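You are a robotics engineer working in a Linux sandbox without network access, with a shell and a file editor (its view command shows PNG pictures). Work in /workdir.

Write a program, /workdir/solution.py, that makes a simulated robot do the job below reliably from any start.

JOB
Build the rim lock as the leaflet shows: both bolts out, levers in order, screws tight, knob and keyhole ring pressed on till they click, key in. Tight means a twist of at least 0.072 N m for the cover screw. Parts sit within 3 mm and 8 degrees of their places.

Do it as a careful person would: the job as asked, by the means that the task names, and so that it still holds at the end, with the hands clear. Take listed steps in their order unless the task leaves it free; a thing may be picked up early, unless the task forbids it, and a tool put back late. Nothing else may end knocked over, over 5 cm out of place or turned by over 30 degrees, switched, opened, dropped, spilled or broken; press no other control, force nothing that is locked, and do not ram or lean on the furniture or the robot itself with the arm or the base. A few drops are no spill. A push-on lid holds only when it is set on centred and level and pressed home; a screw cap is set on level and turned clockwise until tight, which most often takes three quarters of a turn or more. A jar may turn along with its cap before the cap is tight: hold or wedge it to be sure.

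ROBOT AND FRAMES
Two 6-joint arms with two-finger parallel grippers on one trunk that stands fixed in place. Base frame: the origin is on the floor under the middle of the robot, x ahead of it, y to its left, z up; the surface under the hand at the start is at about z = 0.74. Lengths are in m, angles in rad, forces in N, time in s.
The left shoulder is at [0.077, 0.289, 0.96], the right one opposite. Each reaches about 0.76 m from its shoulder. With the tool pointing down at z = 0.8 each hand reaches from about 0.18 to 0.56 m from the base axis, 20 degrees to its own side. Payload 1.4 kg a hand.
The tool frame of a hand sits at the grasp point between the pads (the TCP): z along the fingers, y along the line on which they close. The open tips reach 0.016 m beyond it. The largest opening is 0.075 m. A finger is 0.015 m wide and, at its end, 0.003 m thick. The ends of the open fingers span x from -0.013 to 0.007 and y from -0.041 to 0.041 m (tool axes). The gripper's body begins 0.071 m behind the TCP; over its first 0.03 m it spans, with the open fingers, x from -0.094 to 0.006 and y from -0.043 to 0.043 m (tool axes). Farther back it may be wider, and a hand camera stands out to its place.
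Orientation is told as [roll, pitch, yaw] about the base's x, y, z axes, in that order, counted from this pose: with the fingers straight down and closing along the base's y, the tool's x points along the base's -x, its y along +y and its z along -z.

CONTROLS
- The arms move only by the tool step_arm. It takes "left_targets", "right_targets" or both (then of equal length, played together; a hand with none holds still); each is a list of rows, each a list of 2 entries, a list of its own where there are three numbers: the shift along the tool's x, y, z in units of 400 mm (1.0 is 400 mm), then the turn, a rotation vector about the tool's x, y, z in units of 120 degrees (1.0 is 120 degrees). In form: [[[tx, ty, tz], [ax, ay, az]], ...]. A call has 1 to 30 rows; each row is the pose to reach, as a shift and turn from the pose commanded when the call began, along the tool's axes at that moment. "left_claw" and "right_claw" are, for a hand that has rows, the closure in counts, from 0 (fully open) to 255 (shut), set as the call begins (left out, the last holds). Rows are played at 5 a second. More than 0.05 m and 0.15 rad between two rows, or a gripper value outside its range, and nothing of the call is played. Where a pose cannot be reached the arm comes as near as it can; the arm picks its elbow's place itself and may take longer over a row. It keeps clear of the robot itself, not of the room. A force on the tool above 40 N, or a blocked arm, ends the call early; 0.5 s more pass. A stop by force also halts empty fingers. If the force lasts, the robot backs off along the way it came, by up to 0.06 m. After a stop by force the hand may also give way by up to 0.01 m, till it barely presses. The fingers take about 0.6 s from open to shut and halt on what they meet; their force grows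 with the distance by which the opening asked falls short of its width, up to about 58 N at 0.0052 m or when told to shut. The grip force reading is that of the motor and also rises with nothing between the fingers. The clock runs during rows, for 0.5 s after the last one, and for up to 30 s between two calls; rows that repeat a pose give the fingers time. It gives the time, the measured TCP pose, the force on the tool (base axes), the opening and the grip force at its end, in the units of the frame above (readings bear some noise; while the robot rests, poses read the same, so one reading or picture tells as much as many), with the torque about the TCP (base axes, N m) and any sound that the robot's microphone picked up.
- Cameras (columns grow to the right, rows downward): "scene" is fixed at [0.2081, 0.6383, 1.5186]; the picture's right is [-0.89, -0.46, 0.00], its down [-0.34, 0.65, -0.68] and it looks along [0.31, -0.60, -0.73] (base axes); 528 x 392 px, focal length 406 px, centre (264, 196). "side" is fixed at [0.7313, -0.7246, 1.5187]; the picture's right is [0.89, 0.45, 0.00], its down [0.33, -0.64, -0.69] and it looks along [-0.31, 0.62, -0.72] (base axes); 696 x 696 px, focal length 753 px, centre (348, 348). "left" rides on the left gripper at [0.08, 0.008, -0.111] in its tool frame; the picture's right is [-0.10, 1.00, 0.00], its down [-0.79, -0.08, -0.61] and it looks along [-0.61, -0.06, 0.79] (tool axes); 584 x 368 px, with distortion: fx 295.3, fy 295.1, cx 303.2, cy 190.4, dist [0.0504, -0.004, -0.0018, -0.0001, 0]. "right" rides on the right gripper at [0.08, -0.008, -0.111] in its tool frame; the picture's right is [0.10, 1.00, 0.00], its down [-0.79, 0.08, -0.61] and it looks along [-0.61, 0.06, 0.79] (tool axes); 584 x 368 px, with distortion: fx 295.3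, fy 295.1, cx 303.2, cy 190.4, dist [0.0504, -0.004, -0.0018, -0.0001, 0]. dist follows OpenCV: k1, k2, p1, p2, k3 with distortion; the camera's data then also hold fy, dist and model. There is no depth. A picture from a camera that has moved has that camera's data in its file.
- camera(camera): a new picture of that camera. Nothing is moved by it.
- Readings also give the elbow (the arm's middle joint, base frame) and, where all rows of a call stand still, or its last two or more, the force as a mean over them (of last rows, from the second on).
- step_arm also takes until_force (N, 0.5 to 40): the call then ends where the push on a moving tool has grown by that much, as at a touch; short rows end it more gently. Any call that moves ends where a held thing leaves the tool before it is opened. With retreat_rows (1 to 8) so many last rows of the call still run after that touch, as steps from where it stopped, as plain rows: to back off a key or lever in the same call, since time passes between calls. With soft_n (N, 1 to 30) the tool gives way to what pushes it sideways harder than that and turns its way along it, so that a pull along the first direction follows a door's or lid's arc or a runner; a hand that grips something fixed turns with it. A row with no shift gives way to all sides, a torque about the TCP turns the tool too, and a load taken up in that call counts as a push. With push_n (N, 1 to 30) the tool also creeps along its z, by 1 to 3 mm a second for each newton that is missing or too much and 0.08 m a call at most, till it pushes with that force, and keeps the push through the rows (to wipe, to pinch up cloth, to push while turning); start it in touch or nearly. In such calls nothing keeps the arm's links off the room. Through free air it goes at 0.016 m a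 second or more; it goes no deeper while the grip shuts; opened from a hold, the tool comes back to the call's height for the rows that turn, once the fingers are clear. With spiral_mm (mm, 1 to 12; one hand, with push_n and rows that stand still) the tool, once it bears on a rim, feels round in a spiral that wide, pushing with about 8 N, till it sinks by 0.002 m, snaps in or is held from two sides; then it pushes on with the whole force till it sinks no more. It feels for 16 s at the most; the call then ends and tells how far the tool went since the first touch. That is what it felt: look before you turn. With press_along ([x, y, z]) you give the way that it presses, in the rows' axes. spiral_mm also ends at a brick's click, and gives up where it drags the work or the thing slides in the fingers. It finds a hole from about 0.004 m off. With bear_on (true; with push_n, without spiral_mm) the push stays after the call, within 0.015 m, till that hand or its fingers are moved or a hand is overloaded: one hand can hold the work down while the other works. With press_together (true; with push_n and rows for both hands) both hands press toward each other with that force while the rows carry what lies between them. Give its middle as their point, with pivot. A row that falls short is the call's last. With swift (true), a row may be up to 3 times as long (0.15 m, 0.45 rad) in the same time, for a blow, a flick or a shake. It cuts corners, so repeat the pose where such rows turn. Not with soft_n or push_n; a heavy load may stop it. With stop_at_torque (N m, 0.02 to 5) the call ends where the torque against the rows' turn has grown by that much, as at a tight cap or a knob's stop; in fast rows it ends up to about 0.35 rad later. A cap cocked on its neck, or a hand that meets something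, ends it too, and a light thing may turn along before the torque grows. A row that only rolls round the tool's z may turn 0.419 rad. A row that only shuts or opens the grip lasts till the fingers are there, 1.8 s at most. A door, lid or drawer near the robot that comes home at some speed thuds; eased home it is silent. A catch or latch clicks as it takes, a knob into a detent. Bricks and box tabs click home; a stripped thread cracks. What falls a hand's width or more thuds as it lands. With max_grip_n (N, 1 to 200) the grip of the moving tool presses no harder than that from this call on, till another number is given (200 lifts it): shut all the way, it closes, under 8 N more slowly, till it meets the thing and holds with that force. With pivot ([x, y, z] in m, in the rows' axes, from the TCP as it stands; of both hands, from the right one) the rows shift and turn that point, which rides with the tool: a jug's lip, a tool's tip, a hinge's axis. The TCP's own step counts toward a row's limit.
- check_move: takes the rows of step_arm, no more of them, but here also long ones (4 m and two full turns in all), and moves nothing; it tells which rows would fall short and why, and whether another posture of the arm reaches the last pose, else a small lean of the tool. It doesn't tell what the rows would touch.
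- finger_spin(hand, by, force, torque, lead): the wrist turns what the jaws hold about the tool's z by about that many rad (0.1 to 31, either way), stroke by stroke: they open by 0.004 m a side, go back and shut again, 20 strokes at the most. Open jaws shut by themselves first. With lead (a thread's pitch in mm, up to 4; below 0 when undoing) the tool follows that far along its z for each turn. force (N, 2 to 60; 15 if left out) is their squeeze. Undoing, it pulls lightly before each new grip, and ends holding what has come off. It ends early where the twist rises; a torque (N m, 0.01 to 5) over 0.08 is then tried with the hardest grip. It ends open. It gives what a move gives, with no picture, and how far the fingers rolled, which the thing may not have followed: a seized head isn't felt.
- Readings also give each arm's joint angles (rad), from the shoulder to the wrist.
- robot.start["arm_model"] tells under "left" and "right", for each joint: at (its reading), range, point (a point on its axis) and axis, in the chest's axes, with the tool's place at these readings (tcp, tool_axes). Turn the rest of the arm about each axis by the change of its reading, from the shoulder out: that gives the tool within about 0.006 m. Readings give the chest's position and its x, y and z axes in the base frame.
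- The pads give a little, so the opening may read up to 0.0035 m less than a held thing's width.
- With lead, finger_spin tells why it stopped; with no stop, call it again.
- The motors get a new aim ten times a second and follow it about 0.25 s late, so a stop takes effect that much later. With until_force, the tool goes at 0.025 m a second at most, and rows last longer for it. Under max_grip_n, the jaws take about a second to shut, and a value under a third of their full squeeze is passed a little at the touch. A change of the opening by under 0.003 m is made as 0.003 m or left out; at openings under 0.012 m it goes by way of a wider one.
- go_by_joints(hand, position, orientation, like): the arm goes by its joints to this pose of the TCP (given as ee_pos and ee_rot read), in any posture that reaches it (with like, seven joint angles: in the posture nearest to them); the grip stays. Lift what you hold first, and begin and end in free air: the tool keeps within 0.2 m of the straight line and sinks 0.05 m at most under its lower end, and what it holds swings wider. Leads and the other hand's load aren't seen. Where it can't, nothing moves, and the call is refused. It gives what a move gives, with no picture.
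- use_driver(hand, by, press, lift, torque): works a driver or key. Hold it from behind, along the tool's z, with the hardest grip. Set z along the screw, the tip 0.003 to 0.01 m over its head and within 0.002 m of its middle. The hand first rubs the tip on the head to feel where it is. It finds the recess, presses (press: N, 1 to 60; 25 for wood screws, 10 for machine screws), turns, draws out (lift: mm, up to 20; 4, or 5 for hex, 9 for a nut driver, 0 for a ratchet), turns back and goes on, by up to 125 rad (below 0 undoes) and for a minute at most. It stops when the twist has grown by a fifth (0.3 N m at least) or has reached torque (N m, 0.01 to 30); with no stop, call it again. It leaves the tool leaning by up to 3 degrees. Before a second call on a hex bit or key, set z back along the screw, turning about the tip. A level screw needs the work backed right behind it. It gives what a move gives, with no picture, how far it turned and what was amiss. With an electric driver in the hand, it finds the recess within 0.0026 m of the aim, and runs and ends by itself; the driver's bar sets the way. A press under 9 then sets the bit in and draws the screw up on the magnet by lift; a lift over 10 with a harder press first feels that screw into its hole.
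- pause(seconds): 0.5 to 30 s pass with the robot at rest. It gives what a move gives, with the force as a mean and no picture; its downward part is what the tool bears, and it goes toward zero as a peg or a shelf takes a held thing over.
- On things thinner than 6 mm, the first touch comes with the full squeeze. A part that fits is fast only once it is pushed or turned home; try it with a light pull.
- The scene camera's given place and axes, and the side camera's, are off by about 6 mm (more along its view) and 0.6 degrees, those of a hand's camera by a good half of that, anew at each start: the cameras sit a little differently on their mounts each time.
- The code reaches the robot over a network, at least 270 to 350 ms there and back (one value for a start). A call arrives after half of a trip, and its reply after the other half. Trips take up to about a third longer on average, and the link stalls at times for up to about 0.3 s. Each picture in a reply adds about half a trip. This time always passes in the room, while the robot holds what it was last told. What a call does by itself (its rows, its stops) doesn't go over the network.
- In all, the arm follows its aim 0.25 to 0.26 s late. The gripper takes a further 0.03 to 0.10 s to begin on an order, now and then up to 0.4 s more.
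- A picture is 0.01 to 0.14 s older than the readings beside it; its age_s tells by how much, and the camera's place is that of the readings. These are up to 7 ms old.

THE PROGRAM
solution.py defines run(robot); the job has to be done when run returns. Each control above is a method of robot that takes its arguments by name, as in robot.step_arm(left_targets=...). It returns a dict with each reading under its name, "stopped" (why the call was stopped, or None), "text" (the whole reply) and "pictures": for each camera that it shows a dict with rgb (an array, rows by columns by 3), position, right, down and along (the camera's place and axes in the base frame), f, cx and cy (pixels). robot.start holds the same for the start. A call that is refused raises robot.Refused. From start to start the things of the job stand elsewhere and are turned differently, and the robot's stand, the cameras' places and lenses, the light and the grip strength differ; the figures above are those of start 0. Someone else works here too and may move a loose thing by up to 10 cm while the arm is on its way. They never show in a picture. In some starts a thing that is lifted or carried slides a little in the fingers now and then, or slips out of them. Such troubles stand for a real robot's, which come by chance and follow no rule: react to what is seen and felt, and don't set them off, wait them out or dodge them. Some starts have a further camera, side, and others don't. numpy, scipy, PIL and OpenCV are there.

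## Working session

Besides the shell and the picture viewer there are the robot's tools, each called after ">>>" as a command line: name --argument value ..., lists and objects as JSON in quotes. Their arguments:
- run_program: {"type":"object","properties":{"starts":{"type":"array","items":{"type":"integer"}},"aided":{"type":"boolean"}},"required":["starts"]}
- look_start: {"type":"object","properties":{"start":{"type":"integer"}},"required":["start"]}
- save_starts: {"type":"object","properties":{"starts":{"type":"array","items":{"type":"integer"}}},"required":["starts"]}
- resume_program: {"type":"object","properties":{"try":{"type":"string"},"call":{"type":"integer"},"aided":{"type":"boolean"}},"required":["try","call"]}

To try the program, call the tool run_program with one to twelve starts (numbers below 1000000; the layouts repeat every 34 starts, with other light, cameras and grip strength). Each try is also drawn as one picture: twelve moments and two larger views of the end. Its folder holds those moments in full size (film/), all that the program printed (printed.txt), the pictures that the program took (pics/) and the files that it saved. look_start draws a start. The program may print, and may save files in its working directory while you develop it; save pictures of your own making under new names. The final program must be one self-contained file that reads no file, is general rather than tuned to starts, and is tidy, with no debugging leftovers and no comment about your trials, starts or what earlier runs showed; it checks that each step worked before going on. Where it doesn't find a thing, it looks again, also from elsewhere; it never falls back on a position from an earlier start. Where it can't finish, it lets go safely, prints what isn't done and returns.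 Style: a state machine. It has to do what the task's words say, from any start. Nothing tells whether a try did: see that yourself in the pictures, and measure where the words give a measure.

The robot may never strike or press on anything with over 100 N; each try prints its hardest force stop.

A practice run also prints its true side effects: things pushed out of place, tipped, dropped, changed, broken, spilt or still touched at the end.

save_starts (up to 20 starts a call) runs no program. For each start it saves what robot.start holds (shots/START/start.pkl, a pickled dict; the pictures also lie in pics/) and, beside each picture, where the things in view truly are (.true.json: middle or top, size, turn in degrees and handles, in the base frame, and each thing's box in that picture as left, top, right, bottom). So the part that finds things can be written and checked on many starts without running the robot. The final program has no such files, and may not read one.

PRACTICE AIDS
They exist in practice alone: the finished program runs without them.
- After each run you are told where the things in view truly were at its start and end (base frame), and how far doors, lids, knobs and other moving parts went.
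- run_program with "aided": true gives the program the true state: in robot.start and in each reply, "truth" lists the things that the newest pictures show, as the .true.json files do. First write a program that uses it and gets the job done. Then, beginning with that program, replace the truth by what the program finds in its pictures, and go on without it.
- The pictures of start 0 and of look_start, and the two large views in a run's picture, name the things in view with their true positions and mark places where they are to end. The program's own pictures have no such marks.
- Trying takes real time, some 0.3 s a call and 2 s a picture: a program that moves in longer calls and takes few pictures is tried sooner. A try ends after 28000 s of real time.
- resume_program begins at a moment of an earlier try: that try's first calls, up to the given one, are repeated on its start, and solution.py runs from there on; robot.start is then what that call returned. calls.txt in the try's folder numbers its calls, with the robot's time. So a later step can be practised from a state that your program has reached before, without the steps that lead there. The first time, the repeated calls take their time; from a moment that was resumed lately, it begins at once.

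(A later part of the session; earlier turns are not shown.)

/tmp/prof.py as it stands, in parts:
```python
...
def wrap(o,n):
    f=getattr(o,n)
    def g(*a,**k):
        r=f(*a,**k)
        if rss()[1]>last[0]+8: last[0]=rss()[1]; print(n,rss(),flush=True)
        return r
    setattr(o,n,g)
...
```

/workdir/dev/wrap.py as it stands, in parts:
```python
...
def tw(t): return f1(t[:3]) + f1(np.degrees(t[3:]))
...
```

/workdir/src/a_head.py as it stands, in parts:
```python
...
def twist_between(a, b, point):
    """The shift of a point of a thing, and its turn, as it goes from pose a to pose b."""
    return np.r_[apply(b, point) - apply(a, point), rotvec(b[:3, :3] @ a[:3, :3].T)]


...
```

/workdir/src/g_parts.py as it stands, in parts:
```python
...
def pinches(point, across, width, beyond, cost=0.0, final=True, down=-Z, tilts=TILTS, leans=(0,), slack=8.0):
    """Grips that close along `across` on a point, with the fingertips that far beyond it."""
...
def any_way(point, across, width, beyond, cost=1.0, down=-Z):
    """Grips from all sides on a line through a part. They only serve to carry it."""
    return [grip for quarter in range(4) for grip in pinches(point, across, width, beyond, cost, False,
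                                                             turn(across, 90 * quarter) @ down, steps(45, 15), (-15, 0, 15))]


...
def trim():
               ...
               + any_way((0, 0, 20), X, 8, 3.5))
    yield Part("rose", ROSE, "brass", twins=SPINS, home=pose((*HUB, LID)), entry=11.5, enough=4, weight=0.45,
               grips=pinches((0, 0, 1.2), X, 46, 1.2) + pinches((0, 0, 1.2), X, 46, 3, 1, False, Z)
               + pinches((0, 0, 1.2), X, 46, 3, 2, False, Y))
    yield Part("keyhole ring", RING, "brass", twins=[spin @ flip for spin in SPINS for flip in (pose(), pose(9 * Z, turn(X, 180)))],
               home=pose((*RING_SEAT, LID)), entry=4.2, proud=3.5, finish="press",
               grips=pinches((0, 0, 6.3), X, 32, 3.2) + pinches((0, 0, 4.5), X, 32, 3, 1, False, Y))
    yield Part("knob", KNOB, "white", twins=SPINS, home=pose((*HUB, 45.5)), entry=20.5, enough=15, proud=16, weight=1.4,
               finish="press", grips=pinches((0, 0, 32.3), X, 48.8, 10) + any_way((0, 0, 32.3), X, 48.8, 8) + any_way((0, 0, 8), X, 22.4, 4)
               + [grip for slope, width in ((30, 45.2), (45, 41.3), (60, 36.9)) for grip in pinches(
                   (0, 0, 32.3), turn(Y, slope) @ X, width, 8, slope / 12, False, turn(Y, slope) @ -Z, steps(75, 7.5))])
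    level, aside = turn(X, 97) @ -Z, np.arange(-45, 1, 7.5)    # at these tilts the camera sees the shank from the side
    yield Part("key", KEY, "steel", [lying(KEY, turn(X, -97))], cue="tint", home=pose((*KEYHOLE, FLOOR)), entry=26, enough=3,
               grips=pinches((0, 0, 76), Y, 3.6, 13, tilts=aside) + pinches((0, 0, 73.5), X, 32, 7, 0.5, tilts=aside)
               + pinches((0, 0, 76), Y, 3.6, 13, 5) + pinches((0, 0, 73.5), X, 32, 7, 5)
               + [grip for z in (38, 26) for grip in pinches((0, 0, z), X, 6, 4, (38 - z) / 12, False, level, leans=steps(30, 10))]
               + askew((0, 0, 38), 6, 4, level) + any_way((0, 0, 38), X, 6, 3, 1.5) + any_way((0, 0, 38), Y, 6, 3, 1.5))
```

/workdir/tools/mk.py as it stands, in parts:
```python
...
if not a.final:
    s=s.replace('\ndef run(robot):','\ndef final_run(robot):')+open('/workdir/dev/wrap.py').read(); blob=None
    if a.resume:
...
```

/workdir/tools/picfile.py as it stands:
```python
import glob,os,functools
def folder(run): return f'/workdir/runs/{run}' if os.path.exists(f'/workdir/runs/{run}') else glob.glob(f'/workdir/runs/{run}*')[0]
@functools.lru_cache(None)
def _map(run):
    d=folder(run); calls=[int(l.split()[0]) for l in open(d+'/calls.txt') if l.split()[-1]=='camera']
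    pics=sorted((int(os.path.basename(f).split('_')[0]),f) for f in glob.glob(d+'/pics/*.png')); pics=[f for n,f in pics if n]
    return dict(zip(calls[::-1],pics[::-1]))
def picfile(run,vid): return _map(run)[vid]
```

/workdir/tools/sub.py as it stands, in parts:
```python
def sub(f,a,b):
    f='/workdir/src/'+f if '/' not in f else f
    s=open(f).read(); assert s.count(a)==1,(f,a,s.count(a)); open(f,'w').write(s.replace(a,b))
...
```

```bash
cd /workdir && export OMP_NUM_THREADS=1 && python3 - <<'E'
import sys; sys.path.insert(0,'tools')
from sub import *
sub('src/g_parts.py','''               finish="press", grips=pinches((0, 0, 32.3), X, 48.8, 10) + any_way((0, 0, 32.3), X, 48.8, 8) + any_way((0, 0, 8), X, 22.4, 4)
               + [grip''','''               finish="press", grips=pinches((0, 0, 32.3), X, 48.8, 10) + any_way((0, 0, 32.3), X, 48.8, 8)
               + any_way((0, 0, 8), X, 22.4, 4) + [grip''')
E
awk 'length>130{print FILENAME": "FNR": "length}' src/*.py; cat tools/dryall.py; cat dev/wrap.py; cat tools/sub.py
```

```text
src/g_parts.py: 207: 132
src/g_parts.py: 212: 133
src/g_parts.py: 218: 131
src/i_bench.py: 83: 133
src/j_plan.py: 156: 131
src/k_hunt.py: 193: 131
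"""dryall.py RUN CALL: plays the built solution.py (made with --resume RUN CALL) against a kinematic stand-in, to catch coding slips"""
import sys,os,pickle,json,cv2,time
RUN_=sys.argv[1]; os.makedirs('/tmp/dry',exist_ok=True); os.chdir('/tmp/dry')
exec(compile(open('/workdir/solution.py').read(),'solution.py','exec'))
pic={s:dict(json.load(open(f'/workdir/runs/{RUN_}/pics/000_{s}.json')),rgb=cv2.imread(f'/workdir/runs/{RUN_}/pics/000_{s}.png')[:,:,::-1].copy()) for s in('left','right')}
class Dry:
    class Refused(Exception): pass
    start=None; P=None; t=0.0
    def init(s):
        if s.P is None: A=_JOB[0].bench.arms; s.P={a.side:a.aim.copy() for a in A}; s.op={a.side:a.opening/1000 for a in A}; s.A={a.side:a for a in A}
    def reply(s,text=''):
        s.init(); r=dict(stopped=None,text=text,time=s.t)
        for k,T in s.P.items():
            a=s.A[k]
            if a.weight: T=a.linkage.tool(a.linkage.joints(T)+a.droop(a.true_pose(T)))
            r[k+'_ee_pos']=T[:3,3]/1000; r[k+'_ee_rot']=Rotation.from_matrix(T[:3,:3]@HAND_DOWN).as_euler('xyz'); r[k+'_opening']=s.op[k]; r[k+'_wrist_force']=[0,0,0]
        return r
    def step_arm(s,**kw):
        s.init(); f=3 if kw.get('swift') else 1; json.dumps(kw)
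        for k in s.P:
            if k+'_targets' in kw:
                T0=s.P[k]; assert len(kw[k+'_targets'])<=30; s.t+=.5+.2*len(kw[k+'_targets'])
                for t,a in kw[k+'_targets']:
                    T=T0@pose(np.array(t)*400,rot(np.radians(np.array(a)*120))); assert np.linalg.norm((T-s.P[k])[:3,3])<50*f and angle_between(T,s.P[k])<8.6*f,(np.linalg.norm((T-s.P[k])[:3,3]),angle_between(T,s.P[k])); s.P[k]=T
            if k+'_claw' in kw:
                j=_JOB[0]; g=j.plan and (j.plan.taker_grip if j.plan.taker is s.A[k] else j.plan.grip)
                s.op[k]=max(.075*(1-kw[k+'_claw']/255),(g.width-.5)/1000 if g and kw[k+'_claw']==255 else 0, 0.008 if j.part and 'screw' in j.part.name and not j.hold else 0)
        return s.reply('heard: snap' if sys._getframe(4).f_code.co_name=='press' else '')
    def go_by_joints(s,**kw): json.dumps(kw); s.init(); s.P[kw['hand']]=s.A[kw['hand']].aim.copy(); return s.reply()
    def pause(s,**kw): s.t+=.5; return s.reply()
    def camera(s,camera): return dict(pictures={camera:pic[camera]},text='')
    def finger_spin(s,**kw): json.dumps(kw); return s.reply('fingers rolled: 0.3; rose to the torque')
_t=track
def track(match,guess,*a): _t(match,guess,*a); return 0.6,guess
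_c=Hunt.convincing; Hunt.convincing=lambda s,a,b:_c(s,a,b) or True
_f=Hold.firm; Hold.firm=property(lambda s:True)
_m=Spinner.measure if 'Spinner' in globals() else None
def measure(s): _m(s); s.n=getattr(s,'n',0)+1; return 3.0 if s.n==1 else 0.5
Spinner.measure=measure
run(Dry())


# ================================================================ development wrapper
import zlib, pickle, time, io, os, traceback
VERBOSE = False
class Tap:
    def __init__(s, robot, calls=0): s.r, s.start, s.calls, s.t, s.last = robot, robot.start, calls, 0.0, None
    def __getattr__(s, name):
        def call(**kw):
            out = getattr(s.r, name)(**kw); s.calls += 1; s.t = out.get('time', s.t); s.last = out
            odd = [l for l in out.get('text', '').split('\n') if l and not l.startswith(('left_', 'right_', 'chest', 'time', 'stops so far', 'left joints allow', 'right joints allow'))]
            if odd and name != 'camera': say('   <%s %s> %s' % (name, {k: v for k, v in kw.items() if 'targets' not in k and k != 'press_along'}, ' | '.join(odd)[:500]), {k: out[k] for k in out if 'sound' in k})
            return out
        return call
_LOG = open('log.txt', 'w'); _EV = open('events.pkl', 'wb'); _TAP = [None]; _JOB = [None]; _N = [0]
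def say(*a):
    t = _TAP[0]; print('%4d %6.1f' % (t.calls, t.t), *a, file=_LOG, flush=True)
def f1(v): return '[' + ' '.join('%.1f' % x for x in v) + ']'
def tw(t): return f1(t[:3]) + f1(np.degrees(t[3:]))
def _name(shape): return next((k for k, v in globals().items() if v is shape), None)
def _rec(v): return dict(vid=v.vid, origin=getattr(v, 'origin', None), picture=dict(v.picture, rgb=None), camera=v.camera, side=v.arm.side, opening=v.opening, mount=v.arm.mount, reading=v.reading)
def _vid(v):
    pickle.dump(('view', _rec(v)), _EV); return v.vid
_look = Arm.look
def look(self):
    v = _look(self); v.vid, v.opening = _TAP[0].calls, self.opening; return v
Arm.look = look
_scene = lambda d: {t.name: w for t, w in d.items()}
_add, _examine, _convincing, _suspects = Hunt.add, Hunt.examine, Hunt.convincing, Hunt.suspects
def add(self, view, before=None):
    pickle.dump(('add', self.part.name, _vid(view), before and _vid(before), before and _scene(before.scene), {t.name: t.where for t in self.bench.things}, _TAP[0].calls), _EV); _EV.flush()
    self.views = getattr(self, 'views', []) + [view.vid]
    return _add(self, view, before)
def examine(self, spot):
    say('   EXAMINE', f1(spot)); self.fits = []; r = _examine(self, spot)
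    pickle.dump(('examine', self.part.name, list(getattr(self, 'views', [])), spot, self.part.where, self.fits, _TAP[0].calls), _EV); _EV.flush()
    say('   fits', ' '.join('%.2f' % s for s, _ in self.fits), 'views', getattr(self, 'views', [])[-8:], '->', r, r and (f1(self.part.middle), 'tumbled' * self.part.tumbled, 'up', np.round(self.part.where[2, :3], 2))); return r
_hfit = Hunt.fit
def hfit(self, views, guess):
    r = _hfit(self, views, guess); self.fits.append(r); return r
def convincing(self, score, agreement):
    say('   CONVINCING', self.part.name, 'score %.2f agreement %.2f' % (score, agreement)); return _convincing(self, score, agreement)
def suspects(self, last):
    r = _suspects(self, last); say('   suspects', *[f1(s[:2]) for s in r[:6]], 'last', f1(last)); return r
Hunt.add, Hunt.examine, Hunt.convincing, Hunt.suspects, Hunt.fit = add, examine, convincing, suspects, hfit
_step = Job.step
def step(self, state):
    def traced():
        try: return state()
        except Exception as e:
            say('SETBACK', state.__name__, self.part and self.part.name, repr(e) if isinstance(e, Setback) else traceback.format_exc()); raise
    traced.__name__ = state.__name__
    return _step(self, traced)
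Job.step = step
_press = Arm.press
def press(self):
    t = self.tool; _press(self); say('    pressed', self.clicked, tw(twist_between(t, self.tool, 10 * Z)))
Arm.press = press
_tp = Arm.try_play
def try_play(self, aims, **k):
    r = _tp(self, aims, **k); F = np.array(self.reply[self.side + '_wrist_force'])
    if np.linalg.norm(F) > 12: say('      force', f1(F))
    return r
Arm.try_play = try_play
def _fit(kind, views, shape, others, guess, found, score):
    ids = [_vid(v) for v in views]
    pickle.dump(('fit', kind, ids, _name(shape), [(_name(s), w) for s, w in others], guess, found, score, _TAP[0].calls), _EV); _EV.flush()
    say('   %s v%s %s score %.2f moved %s' % (kind, ids, _name(shape), score, tw(twist_between(guess, found, shape.centre))))
_track = track
def track(match, guess, *a, **k):
    s, f = _track(match, guess, *a, **k); _fit('track', match.views, match.shape, match.others, guess, f, s); return s, f
_ease = Arm.ease
def ease(self, target, *onward, **k):
    _ease(self, target, *onward, **k); say('      ease', 'onward' * bool(onward), tw(twist_between((target, *onward)[-1], self.tool, TIPS)))
Arm.ease = ease
_land = Arm.land
def land(self, target, *a):
    c = _TAP[0].calls; _land(self, target, *a); say('    landed in', _TAP[0].calls - c, tw(twist_between(target, self.tool, 16 * Z)), a[2:] and a[2])
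Arm.land = land
_tap, _push, _feel, _line = Hold.tap, Hold.push, Hold.feel_in, Hold.line_up
def tap(self, home, spot, rim, swing):
    r = _tap(self, home, spot, rim, swing); say('     tap', f1(spot), 'rim %.1f swing %.1f' % (rim, swing), '->', f1(r)); return r
def push(self, home, start):
    r = _push(self, home, start); say('     push ->', f1(r)); return r
def feel_in(self, home):
    c = _TAP[0].calls; r = _feel(self, home); say('    FEEL', self.part.name, r, 'calls', _TAP[0].calls - c, tw(twist_between(home, self.where, self.part.tip))); return r
def line_up(self, home):
    c = _TAP[0].calls; _line(self, home); say('    lined up in', _TAP[0].calls - c, f1(self.offset(home) @ home[:3, :3]))
Hold.tap, Hold.push, Hold.feel_in, Hold.line_up = tap, push, feel_in, line_up
_travel = Arm.travel
def travel(self, target):
    t = _TAP[0].t; _travel(self, target); say('    travel %s %.1f s' % (self.side, _TAP[0].t - t), tw(twist_between(target, self.tool, (0, 0, 0))))
Arm.travel = travel
_so = Arm.set_opening
def set_opening(self, width, *a):
    t = self.tool; _so(self, width, *a); say('    opening %s %.1f -> %.1f' % (self.side, width, self.opening), 'tool went', f1((self.tool - t)[:3, 3]))
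Arm.set_opening = set_opening
_cb = colour_balance
def colour_balance(rgb): return np.ones(3, np.float32) if rgb is None else _cb(rgb)
KEEP = ('where', 'tumbled', 'fitted', 'failed_grips', 'fast')
def snapshot(job, state):
    b = job.bench; things = b.things
    d = dict(start=dict(_TAP[0].start), state=state.__name__, part=job.part and job.part.name, calls=_TAP[0].calls,
             arms=[{k: v for k, v in vars(a).items() if k not in ('robot', 'linkage', 'reply', 'ground')} for a in b.arms],
             things={t.name: {k: getattr(t, k) for k in KEEP if hasattr(t, k)} for t in things},
             bench={k: v for k, v in vars(b).items() if k in ('rounds',)}, clutter=b.clutter and vars(b.clutter))
    if d['clutter'] and not os.path.exists('clutter.pkl'): pickle.dump({k: v if k == 'low' else np.clip(v, 0, 40).astype(np.int8) for k, v in d['clutter'].items()}, open('clutter.pkl', 'wb'))
    d['clutter'] = bool(d['clutter']); d['job'] = dict(last_seen=job.last_seen, setbacks=job.setbacks)
    d['refs'] = {k: [dict(_rec(v), scene=_scene(v.scene)) for v in getattr(b, k)] for k in ('bench_views', 'lock_views')}
    d['start']['pictures'] = {k: dict(p, rgb=None) for k, p in d['start']['pictures'].items()}
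    grip = lambda g: g and vars(g); side = lambda a: a and b.arms.index(a)
    if job.plan: p = job.plan; d['plan'] = (p.cost, side(p.arm), grip(p.grip), p.stop, side(p.taker), grip(p.taker_grip), p.drag)
    if job.hold: h = job.hold; d['hold'] = (side(h.arm), grip(h.grip), {k: v for k, v in vars(h).items() if k not in ('bench', 'arm', 'part', 'grip')})
    os.makedirs('snap', exist_ok=True); pickle.dump(d, open('snap/%d.pkl' % d['calls'], 'wb'))
def restore(d, tap):
    tap.start, tap.calls = d['start'], d['calls']; job = Job(tap); b = job.bench
    for a, v in zip(b.arms, d['arms']): vars(a).update(v)
    for t in b.things: vars(t).update(d["things"].get(t.name, {}))
    vars(b).update(d['bench'])
    if d['clutter']: b.clutter = Clutter.__new__(Clutter); vars(b.clutter).update(d['clutter'])
    for a in b.arms:
        if b.clutter: a.ground = b
    vars(job).update(d.get('job', {}))
    for k, recs in d.get('refs', {}).items():
        for r in recs:
            v = View(dict(r['picture'], rgb=cv2.imdecode(r['jpg'], 1)), r['camera']); v.arm = next(a for a in b.arms if a.side == r['side'])
            v.balance = v.arm.balance; v.vid, v.origin, v.opening, v.reading, v.shapes = r['vid'], r['origin'], r['opening'], r['reading'], hand_shapes(r['opening'])
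            v.hand = [(s, inv(v.arm.mount) @ w) for s, w in v.shapes]; v.scene = {t: r["scene"].get(t.name) for t in b.things}; getattr(b, k).append(v)
    b.views = list(b.bench_views)
    job.part = d['part'] and b.named[d['part']]
    grip = lambda g: g and Grip(**{'slack': 8.0, **g}); arm = lambda k: None if k is None else b.arms[k]
    if 'plan' in d: p = d['plan']; job.plan = Plan(p[0], arm(p[1]), grip(p[2]), p[3], arm(p[4]), grip(p[5]), *p[6:])
    if 'hold' in d:
        h = job.hold = Hold.__new__(Hold); h.bench, h.arm, h.part, h.grip = b, arm(d['hold'][0]), job.part, grip(d['hold'][1]); vars(h).update(d['hold'][2])
    return job, getattr(job, d['state'])
def run(robot):
    tap = _TAP[0] = Tap(robot); Tap.Refused = robot.Refused; t0 = time.time()
    if RESUME: job, state = restore(pickle.loads(zlib.decompress(__import__('base64').b85decode(RESUME))), tap)
    else: job = Job(tap); state = job.survey
    _JOB[0] = job
    if START_STATE: state = getattr(job, START_STATE)
    while state:
        snapshot(job, state); name = state.__name__
        if STOP(job, name): break
        say('==', name, job.part and job.part.name, '(real %.0f s, cpu %.0f s)' % (time.time() - t0, time.process_time()))
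        try:
            state = job.step(state) if hasattr(job, 'step') else state()
        except Exception as e:
            say(traceback.format_exc()); print('EXC', name, job.part and job.part.name, repr(e)); break
        if name == 'choose' and job.plan and job.plan.arm:
            p = job.plan; tilt = lambda T: '%.0f°' % np.degrees(np.arccos(-T[2, 2]))
            say('   plan', p.arm.side, 'cost %.1f' % p.cost, 'width', p.grip.width, 'at', f1(job.part.middle), 'tilt', tilt(job.part.where @ p.grip.tool), 'drag ' + f1(p.drag) if p.drag is not None else 'handover' if p.taker else 'relay to ' + f1(p.stop[:3, 3]) if p.stop is not None else 'direct')
    print('calls', tap.calls, 'sim %.0f' % tap.t, 'real %.0f' % (time.time() - t0), 'fitted', sum(p.fitted for p in job.bench.parts))
def sub(f,a,b):
    f='/workdir/src/'+f if '/' not in f else f
    s=open(f).read(); assert s.count(a)==1,(f,a,s.count(a)); open(f,'w').write(s.replace(a,b))
def cut(f,start,end,new):
    """replaces from `start` up to (not including) `end`"""
    f='/workdir/src/'+f if '/' not in f else f
    s=open(f).read(); assert s.count(start)==1,(f,start,s.count(start)); i=s.index(start); j=s.index(end,i+1) if end else len(s); open(f,'w').write(s[:i]+new+s[j:])
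```

```bash
cd /workdir && export OMP_NUM_THREADS=1 && cat >> tools/dryall.py <<'E'
import resource; print('max RSS MB',resource.getrusage(resource.RUSAGE_SELF).ru_maxrss//1024)
E
sed -i 's/^def track(match,guess,\*a): _t(match,guess,\*a); return 0.6,guess/def track(match,guess,*a,**k): _t(match,guess,*a,**k); return 0.6,guess/' tools/dryall.py
python3 - <<'E'
import sys; sys.path.insert(0,'tools')
from sub import *
sub('/workdir/dev/wrap.py',"tw(twist_between(guess, found, shape.centre))))\n_track","tw(twist_between(guess, found, shape.centre))))\n_track")
E
python3 tools/mk.py --resume 040_start123 204 && time timeout 570 python3 tools/dryall.py 040_start123; grep -c . /tmp/dry/log.txt; grep -E "SETBACK|Trace|Error" /tmp/dry/log.txt | head
```

```text
1699513
fit: the latch sits badly in the fingers
fit: the latch sits badly in the fingers
fit: the latch sits badly in the fingers
calls 1169 sim 1746 real 47 fitted 17
max RSS MB 280
882
 459  461.7 SETBACK fit latch Setback('the latch sits badly in the fingers')
 485  491.9 SETBACK fit latch Setback('the latch sits badly in the fingers')
 511  522.5 SETBACK fit latch Setback('the latch sits badly in the fingers')
real	0m47.858s
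user	0m48.722s
sys	0m0.401s
```

```bash
cd /workdir && rm -rf bak/src_2100 && cp -r src bak/src_2030 && cat dev/x9.py && grep -E "==.*(screw)" runs/044_start131/log.txt runs/044_start119/log.txt | head -50; cat tools/mk.py
```

```text
def screw_down(self):
    self.part.fast = True; return self.check
Job.screw_down = screw_down
runs/044_start131/log.txt: 614 1592.4 == choose first screw (real 3579 s, cpu 309 s)
runs/044_start131/log.txt: 614 1592.4 == pick first screw (real 3580 s, cpu 310 s)
runs/044_start131/log.txt: 632 1634.9 == set_down first screw (real 3617 s, cpu 310 s)
runs/044_start131/log.txt: 642 1659.9 == choose first screw (real 3643 s, cpu 310 s)
runs/044_start131/log.txt: 642 1659.9 == pick first screw (real 3644 s, cpu 311 s)
runs/044_start131/log.txt: 663 1713.1 == fit first screw (real 3690 s, cpu 311 s)
runs/044_start131/log.txt: 674 1742.6 == fasten first screw (real 3758 s, cpu 312 s)
runs/044_start131/log.txt: 674 1742.6 == screw_down first screw (real 3758 s, cpu 312 s)
runs/044_start131/log.txt: 674 1742.6 == check first screw (real 3758 s, cpu 312 s)
runs/044_start131/log.txt: 683 1769.5 == next_part first screw (real 3778 s, cpu 313 s)
runs/044_start131/log.txt: 683 1769.5 == choose second screw (real 3778 s, cpu 313 s)
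runs/044_start131/log.txt: 683 1769.5 == pick second screw (real 3778 s, cpu 313 s)
runs/044_start131/log.txt: 701 1967.7 == fit second screw (real 4270 s, cpu 346 s)
runs/044_start131/log.txt: 714 2004.5 == fasten second screw (real 4360 s, cpu 346 s)
runs/044_start131/log.txt: 714 2004.5 == screw_down second screw (real 4360 s, cpu 346 s)
runs/044_start131/log.txt: 714 2004.5 == check second screw (real 4360 s, cpu 346 s)
runs/044_start131/log.txt: 721 2019.8 == next_part second screw (real 4370 s, cpu 347 s)
runs/044_start119/log.txt: 617 1700.5 == choose first screw (real 3582 s, cpu 290 s)
runs/044_start119/log.txt: 617 1700.5 == pick first screw (real 3583 s, cpu 291 s)
runs/044_start119/log.txt: 635 1757.2 == recover first screw (real 3630 s, cpu 292 s)
runs/044_start119/log.txt: 638 1762.3 == find first screw (real 3635 s, cpu 292 s)
runs/044_start119/log.txt: 653 1802.2 == choose first screw (real 3669 s, cpu 295 s)
runs/044_start119/log.txt: 653 1802.2 == pick first screw (real 3670 s, cpu 296 s)
runs/044_start119/log.txt: 662 1824.1 == recover first screw (real 3688 s, cpu 296 s)
runs/044_start119/log.txt: 665 1829.2 == find first screw (real 3693 s, cpu 296 s)
runs/044_start119/log.txt: 680 1869.5 == choose first screw (real 3730 s, cpu 300 s)
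runs/044_start119/log.txt: 680 1869.5 == pick first screw (real 3731 s, cpu 301 s)
runs/044_start119/log.txt: 697 1923.3 == recover first screw (real 3772 s, cpu 301 s)
runs/044_start119/log.txt: 700 1928.5 == find first screw (real 3776 s, cpu 301 s)
runs/044_start119/log.txt: 714 1962.3 == choose first screw (real 3805 s, cpu 304 s)
runs/044_start119/log.txt: 714 1962.3 == pick first screw (real 3806 s, cpu 305 s)
runs/044_start119/log.txt: 731 2105.2 == recover first screw (real 4298 s, cpu 347 s)
runs/044_start119/log.txt: 734 2110.3 == find first screw (real 4302 s, cpu 347 s)
runs/044_start119/log.txt: 748 2143.5 == choose first screw (real 4329 s, cpu 350 s)
runs/044_start119/log.txt: 748 2143.5 == pick first screw (real 4330 s, cpu 351 s)
runs/044_start119/log.txt: 766 2187.0 == recover first screw (real 4360 s, cpu 351 s)
runs/044_start119/log.txt: 767 2189.9 == put_back first screw (real 4362 s, cpu 351 s)
runs/044_start119/log.txt: 767 2189.9 == set_down first screw (real 4363 s, cpu 351 s)
runs/044_start119/log.txt: 777 2212.9 == choose first screw (real 4383 s, cpu 351 s)
runs/044_start119/log.txt: 777 2212.9 == pick first screw (real 4384 s, cpu 352 s)
runs/044_start119/log.txt: 793 2256.0 == recover first screw (real 4411 s, cpu 353 s)
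runs/044_start119/log.txt: 796 2261.1 == find first screw (real 4414 s, cpu 353 s)
runs/044_start119/log.txt: 811 2300.6 == choose first screw (real 4442 s, cpu 356 s)
runs/044_start119/log.txt: 811 2300.6 == pick first screw (real 4443 s, cpu 357 s)
runs/044_start119/log.txt: 832 2354.9 == set_down first screw (real 4478 s, cpu 358 s)
runs/044_start119/log.txt: 841 2374.9 == choose first screw (real 4495 s, cpu 358 s)
runs/044_start119/log.txt: 841 2374.9 == pick first screw (real 4495 s, cpu 358 s)
runs/044_start119/log.txt: 860 2422.6 == fit first screw (real 4529 s, cpu 359 s)
runs/044_start119/log.txt: 872 2454.7 == fasten first screw (real 4595 s, cpu 359 s)
runs/044_start119/log.txt: 872 2454.7 == screw_down first screw (real 4595 s, cpu 359 s)
#!/usr/bin/env python3
"""mk.py [--resume RUN CALL] [--stop EXPR] [--state NAME] [--extra FILE] [--final]: builds solution.py"""
import argparse,glob,pickle,zlib,base64,cv2,os
from picfile import picfile
p=argparse.ArgumentParser(); p.add_argument('--resume',nargs=2); p.add_argument('--stop',default='False'); p.add_argument('--state'); p.add_argument('--extra'); p.add_argument('--final',action='store_true'); a=p.parse_args()
s=''.join(open(f).read() for f in sorted(glob.glob('/workdir/src/*.py')))
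if not a.final:
    s=s.replace('\ndef run(robot):','\ndef final_run(robot):')+open('/workdir/dev/wrap.py').read(); blob=None
    if a.resume:
        run=a.resume[0]; d=pickle.load(open('/workdir/runs/%s/snap/%s.pkl'%tuple(a.resume),'rb'))
        if d['clutter'] is True: d['clutter']=__import__('oldclutter').upgrade(pickle.load(open(f'/workdir/runs/{run}/clutter.pkl','rb')))
        for recs in d.get('refs',{}).values():
            for r in recs:
                r['origin']=r['origin'] or run
                r['jpg']=cv2.imencode('.jpg',cv2.imread(picfile(r['origin'],r['vid']))[:,:,::-1].copy(),[cv2.IMWRITE_JPEG_QUALITY,95,cv2.IMWRITE_JPEG_SAMPLING_FACTOR,cv2.IMWRITE_JPEG_SAMPLING_FACTOR_444])[1]
        blob=base64.b85encode(zlib.compress(pickle.dumps(d)))
    s+='RESUME = %r\nSTART_STATE = %r\nSTOP = lambda job, state: %s\n'%(blob,a.state,a.stop)
    if a.extra: s+=open(a.extra).read()
compile(s,'solution.py','exec'); open('/workdir/solution.py','w').write(s); print(len(s))
```

```bash
cd /workdir && python3 tools/mk.py --resume 044_start131 674 && sed -n '674,676p' runs/044_start131/calls.txt | cut -c1-150; ls runs/044_start131
```

```text
1761136
674 1742.6 s step_arm
675 1747.6 s step_arm
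676 1752.5 s step_arm
calls.txt
clutter.pkl
events.pkl
film
film.png
log.txt
pics
printed.txt
snap
solution.py
```

>>> resume_program --try "044_start131" --call 674

```text
start 131: the program ran to its end; ended at 3133 s after 515 calls; force stops 0; side effects: none; picture: runs/045_start131/film.png
truly, at the start (base frame, m): brass deadbolt middle [0.32, 0.12, 0.749], turned 159.0 degrees; red lock lever middle [0.565, 0.262, 0.755], turned -91.0 degrees; yellow lock lever middle [0.391, 0.264, 0.755], turned -91.0 degrees; green lock lever middle [0.623, 0.261, 0.755], turned -91.0 degrees; blue lock lever middle [0.507, 0.263, 0.755], turned -91.0 degrees; white lock lever middle [0.449, 0.263, 0.755], turned -91.0 degrees; bevelled brass bolt middle [0.364, -0.137, 0.748], turned -107.0 degrees; latch spring middle [0.287, 0.045, 0.746], turned -176.0 degrees; brass follower middle [0.579, 0.139, 0.749], turned 8.0 degrees; black lock cover middle [0.519, -0.137, 0.761], turned 57.0 degrees; square spindle middle [0.453, 0.415, 0.771], turned -97.0 degrees; brass knob rose middle [0.317, 0.354, 0.744], turned -13.0 degrees; long bit key middle [0.582, 0.412, 0.743], turned -38.0 degrees; cover screw middle [0.65, 0.44, 0.744], turned -121.0 degrees; cover screw middle [0.341, 0.489, 0.744], turned -40.0 degrees; white china knob middle [0.283, 0.201, 0.764], turned -20.0 degrees
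truly, at the end (base frame, m): brass deadbolt middle [0.453, 0.131, 0.761], turned -90.0 degrees; red lock lever middle [0.452, 0.11, 0.756], turned -88.0 degrees; yellow lock lever middle [0.453, 0.11, 0.759], turned -89.0 degrees; green lock lever middle [0.453, 0.11, 0.762], turned -92.0 degrees; blue lock lever middle [0.454, 0.109, 0.765], turned -93.0 degrees; white lock lever middle [0.454, 0.109, 0.768], turned -93.0 degrees; bevelled brass bolt middle [0.504, 0.117, 0.76], turned -90.0 degrees; latch spring middle [0.504, 0.142, 0.762], turned -90.0 degrees; brass follower middle [0.494, 0.056, 0.761], turned -91.0 degrees; black lock cover middle [0.464, 0.1, 0.778], turned -90.0 degrees; square spindle middle [0.483, 0.056, 0.779], turned 179.0 degrees; long bit key middle [0.428, 0.108, 0.795], turned -88.0 degrees; cover screw middle [0.435, 0.04, 0.773], turned 158.0 degrees; cover screw middle [0.422, 0.158, 0.769], turned 52.0 degrees; white china knob middle [0.483, 0.056, 0.81], turned -61.0 degrees; brass keyhole ring middle [0.427, 0.108, 0.778], turned 7.0 degrees
fit: the key would not go in
calls 1189 sim 3133 real 3335 fitted 17
```

```bash
cd /workdir && awk '$1<=960' runs/045_start131/log.txt | grep -v "opening" | cut -c1-260 | head -120
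```

```text
 674    0.0 == check first screw (real 1 s, cpu 3 s)
 676 1752.7     travel right 1752.7 s [1.0 -0.6 0.5][-0.1 0.1 0.3]
 678 1760.5     travel left 5.2 s [1.3 0.9 2.3][0.0 -0.5 0.1]
 680 1761.8    track v[680] COVER score 0.65 moved [0.5 -0.4 -0.8][-0.1 0.2 -0.3]
 681 1767.1     travel left 5.3 s [-0.7 -1.8 0.3][0.3 -0.2 -0.6]
 683 1768.5    track v[683] COVER score 0.68 moved [0.5 0.2 -0.7][0.1 -0.4 -0.4]
 683 1768.5    track v[680, 683] SCREW score 0.63 moved [0.3 -0.3 3.1][0.0 0.1 0.0]
 683 1768.5    CONVINCING first screw score 0.63 agreement 0.67
 683 1768.5 == next_part first screw (real 17 s, cpu 3 s)
 683 1768.5 == choose second screw (real 17 s, cpu 3 s)
 683 1768.5    plan left cost 3.1 width 8.8 at [360.7 481.3 743.1] tilt 38° direct
 683 1768.5 == pick second screw (real 17 s, cpu 4 s)
 686 1782.4     travel left 10.8 s [0.8 0.2 0.8][0.3 0.1 0.0]
 688 1783.8    track v[688] SCREW score 0.45 moved [-0.9 0.8 -0.3][0.0 0.0 2.7]
 689 1787.3       ease  [-0.0 -0.5 0.0][-0.1 0.1 -0.2]
 691 1788.6    track v[691] SCREW score 0.50 moved [-0.4 0.2 -0.2][0.0 0.0 -1.5]
 692 1792.4       ease onward [-0.6 -0.8 -0.7][0.3 -0.0 -0.1]
 692 1792.4     landed in 1 [-0.6 -0.8 -1.3][0.3 -0.0 -0.1] ()
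 696 1799.1    track v[696] SCREW score 0.38 moved [-0.2 0.1 -0.4][0.5 0.6 -0.1]
 699 1803.1    track v[699] SCREW score 0.40 moved [-0.0 0.1 -0.7][0.9 0.9 -0.1]
 699 1803.1 == fit second screw (real 46 s, cpu 4 s)
 701 1813.7     travel left 10.6 s [1.7 1.7 2.7][0.0 -0.0 -0.1]
 703 1815.1    track v[703] SCREW score 0.53 moved [-0.2 -0.7 -0.1][0.5 -0.0 -0.1]
 703 1815.1    track v[703] COVER score 0.65 moved [0.5 0.7 -1.3][-0.1 0.2 -0.4]
 704 1818.4       ease  [-0.8 -0.6 -0.2][-0.2 0.1 -0.1]
 706 1819.8    track v[706] SCREW score 0.51 moved [-0.3 -0.8 -0.1][0.2 0.1 -0.2]
 706 1819.8    track v[706] COVER score 0.66 moved [0.5 0.5 -1.4][-0.1 0.2 -0.4]
 707 1826.9      tap [0.0 0.0] rim 14.0 swing 2.0 -> [-0.9 0.6 9.5]
 708 1829.7      push -> [-0.4 -0.1 7.3]
 709 1832.6      push -> [-0.3 -0.0 7.2]
 709 1832.6     FEEL second screw True calls 3 [-0.3 -0.0 7.2][-0.3 -0.1 0.1]
 712 1837.6 == fasten second screw (real 137 s, cpu 5 s)
 712 1837.6 == screw_down second screw (real 137 s, cpu 5 s)
 714 1843.0     travel left 3.5 s [1.2 0.1 1.9][-0.3 -0.1 -0.0]
 716 1844.3    track v[716] COVER score 0.68 moved [0.3 -0.8 -0.5][-0.2 -0.0 -0.4]
 716 1844.3    track v[716] SCREW score 0.56 moved [0.2 0.4 -0.4][-1.4 0.7 -0.0]
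 717 1848.3       ease onward [0.2 -0.3 0.4][-0.0 -0.2 -0.2]
 717 1848.3     landed in 1 [0.2 -0.3 0.4][-0.0 -0.2 -0.2] ()
 780 2019.3     travel left 1.8 s [1.8 0.1 2.8][-0.2 -0.3 0.2]
 782 2020.7    track v[782] COVER score 0.69 moved [-0.1 -0.5 -0.6][-0.2 -0.1 0.1]
 782 2020.7    track v[782] SCREW score 0.62 moved [0.7 -0.3 -2.5][1.0 2.4 -0.0]
 783 2024.5       ease onward [-0.9 -0.7 0.3][0.1 -0.1 -0.0]
 783 2024.5     landed in 1 [-0.9 -0.7 0.3][0.1 -0.1 -0.0] ()
 816 2122.7     travel left 1.9 s [1.5 -1.1 2.8][-0.2 -0.1 -0.1]
 818 2124.1    track v[818] COVER score 0.69 moved [-0.3 -1.1 -0.5][-0.1 -0.1 -0.1]
 818 2124.1    track v[818] SCREW score 0.64 moved [0.7 -0.1 -0.3][0.5 3.0 -0.0]
 819 2128.0       ease onward [-0.1 -0.6 0.2][0.1 -0.3 -0.2]
 819 2128.0     landed in 1 [-0.1 -0.6 0.2][0.1 -0.3 -0.2] ()
 820 2140.9    <finger_spin {'hand': 'left', 'by': 2.0, 'force': 20, 'torque': 0.1, 'lead': 0.7}> fingers rolled: 0.471 | strokes: 2 | stopped: the twist at the wrist rose to the torque asked for {}
 821 2142.3 == check second screw (real 1375 s, cpu 6 s)
 825 2149.3     travel left 5.0 s [0.7 1.1 2.8][0.0 -0.2 0.2]
 827 2150.7    track v[827] COVER score 0.66 moved [-0.3 -1.0 -1.0][-0.0 0.2 0.0]
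 828 2155.9     travel left 5.2 s [-0.7 -0.9 1.2][0.2 -0.2 -0.2]
 830 2157.3    track v[830] COVER score 0.65 moved [-0.5 -0.2 -0.6][0.1 -0.3 -0.0]
 830 2157.3    track v[827, 830] SCREW score 0.64 moved [0.3 1.0 -0.4][-0.3 0.2 0.0]
 830 2157.3    CONVINCING second screw score 0.64 agreement 0.49
 830 2157.3 == next_part second screw (real 1384 s, cpu 7 s)
 830 2157.3 == choose spindle (real 1384 s, cpu 7 s)
 830 2157.3    plan left cost 0.7 width 7.7 at [470.7 402.6 770.9] tilt 8° direct
 830 2157.3 == pick spindle (real 1385 s, cpu 7 s)
 833 2169.8     travel left 9.3 s [1.1 -1.9 -0.4][-0.1 -0.2 0.0]
 835 2171.3    track v[835] SPINDLE score 0.51 moved [0.0 0.8 0.0][0.0 0.0 -0.3]
 836 2174.9       ease  [0.1 -0.1 -0.3][-0.1 0.0 -0.2]
 838 2176.3    track v[838] SPINDLE score 0.48 moved [0.2 -1.2 0.2][0.0 0.1 -0.6]
 839 2180.2       ease onward [-0.2 0.6 0.3][0.1 -0.3 0.1]
 839 2180.2     landed in 1 [-0.2 0.6 0.3][0.1 -0.3 0.1] ()
 843 2186.7    track v[843] SPINDLE score 0.36 moved [0.3 -0.7 0.4][0.3 0.4 0.1]
 846 2190.7    track v[846] SPINDLE score 0.49 moved [0.4 -0.9 0.4][-0.3 -0.0 0.3]
 846 2190.7 == fit spindle (real 1406 s, cpu 8 s)
 847 2197.1     travel left 6.4 s [0.5 -0.7 2.6][-0.3 -0.3 0.1]
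 849 2198.5    track v[849] SPINDLE score 0.31 moved [-0.8 -0.5 0.4][0.3 0.1 0.2]
 849 2198.5    track v[849] COVER score 0.67 moved [-0.6 -0.9 -0.8][-0.1 -0.3 -0.1]
 850 2201.8       ease  [-1.0 -0.4 0.2][0.1 0.2 -0.1]
 852 2203.1    track v[852] SPINDLE score 0.33 moved [-0.8 -0.5 0.3][0.1 0.4 0.3]
 852 2203.1    track v[852] COVER score 0.65 moved [-1.2 -1.7 -0.9][-0.0 -0.3 -0.1]
 853 2210.3      tap [0.0 0.0] rim 33.5 swing 2.0 -> [-1.5 0.0 28.2]
 854 2213.2      push -> [-2.1 0.1 19.8]
 855 2216.1      push -> [-1.7 0.7 11.4]
 856 2219.0      push -> [-1.9 0.1 3.9]
 857 2221.8      push -> [-2.2 -0.2 -2.2]
 857 2221.8     FEEL spindle True calls 5 [-2.2 -0.2 -2.2][-0.1 0.1 -0.2]
 860 2227.2 == fasten spindle (real 1463 s, cpu 8 s)
 860 2227.2 == check spindle (real 1463 s, cpu 8 s)
 863 2239.0     travel left 9.7 s [0.2 -1.2 3.3][0.2 -0.3 -0.5]
 865 2240.4    track v[865] COVER score 0.64 moved [-0.1 -0.8 -0.8][-0.1 0.2 0.2]
 866 2245.6     travel left 5.2 s [-0.4 -1.5 1.5][0.1 -0.5 -0.5]
 868 2247.0    track v[868] COVER score 0.65 moved [-0.5 -0.2 -0.8][0.3 -0.0 0.0]
 868 2247.0    track v[865, 868] SPINDLE score 0.56 moved [0.2 -0.1 -1.3][0.5 0.6 -0.2]
 868 2247.0    CONVINCING spindle score 0.56 agreement 0.64
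 868 2247.0 == next_part spindle (real 1474 s, cpu 9 s)
 868 2247.0 == choose rose (real 1474 s, cpu 9 s)
 868 2247.0    plan left cost 2.2 width 46 at [333.4 344.6 743.7] tilt 8° direct
 868 2247.0 == pick rose (real 1474 s, cpu 9 s)
 871 2259.8     travel left 9.4 s [0.1 -1.1 1.9][-0.2 -0.2 -0.1]
 873 2261.2    track v[873] ROSE score 0.75 moved [-0.1 0.7 -0.4][-0.0 -0.0 0.0]
 874 2264.7       ease  [-0.8 -0.5 -0.2][0.0 0.2 -0.1]
 876 2266.1    track v[876] ROSE score 0.76 moved [-0.1 -0.4 -0.5][0.0 -0.1 0.0]
 877 2270.0       ease onward [-0.6 -0.3 3.2][-0.1 -0.3 -0.1]
 877 2270.0     landed in 1 [-0.6 -0.3 1.2][-0.1 -0.3 -0.1] ()
 880 2273.2    track v[880] ROSE score 0.73 moved [-0.1 -0.1 -0.3][-0.6 -0.8 0.0]
 883 2277.3    track v[883] ROSE score 0.75 moved [-0.1 -0.1 -0.2][-0.6 -0.8 0.0]
 883 2277.3 == fit rose (real 1492 s, cpu 10 s)
 885 2287.7     travel left 10.4 s [1.8 0.3 3.6][-0.2 -0.4 -0.0]
 887 2289.0    track v[887] ROSE score 0.68 moved [-0.0 -0.1 0.1][0.5 -0.5 -0.0]
 887 2289.0    track v[887] COVER score 0.66 moved [-0.6 -1.2 -1.0][-0.0 -0.2 0.0]
 888 2292.4       ease  [0.1 -0.3 -1.1][0.1 0.2 -0.1]
 890 2293.8    track v[890] ROSE score 0.71 moved [0.1 0.1 -0.2][0.5 -0.6 -0.0]
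 890 2293.8    track v[890] COVER score 0.63 moved [-0.7 -0.9 -1.1][-0.1 -0.2 0.0]
 891 2301.0      tap [0.0 0.0] rim 11.5 swing 2.0 -> [0.7 -1.3 12.0]
 892 2307.5      tap [0.0 0.0] rim 12.0 swing 3.5 -> [2.1 -0.9 12.1]
 893 2314.0      tap [0.0 0.0] rim 12.1 swing 5.0 -> [0.8 1.9 7.1]
 894 2316.8      push -> [0.8 1.5 0.2]
 894 2316.8     FEEL rose True calls 4 [0.8 1.5 0.2][-0.0 -0.2 -0.3]
 897 2321.6 == fasten rose (real 1589 s, cpu 11 s)
 897 2321.6 == check rose (real 1589 s, cpu 11 s)
 899 2326.7     travel left 3.2 s [-0.3 -1.3 0.5][0.3 0.1 -0.0]
 901 2328.0    track v[901] COVER score 0.66 moved [0.0 -0.7 -0.7][-0.1 0.1 0.1]
 902 2333.3     travel left 5.3 s [-0.6 -1.1 0.8][0.1 -0.5 -0.3]
 904 2334.7    track v[904] COVER score 0.68 moved [-0.3 0.4 -0.4][-0.6 -0.1 0.3]
 904 2334.7    track v[901, 904] ROSE score 0.75 moved [-0.1 0.5 1.2][1.2 0.5 0.0]
```

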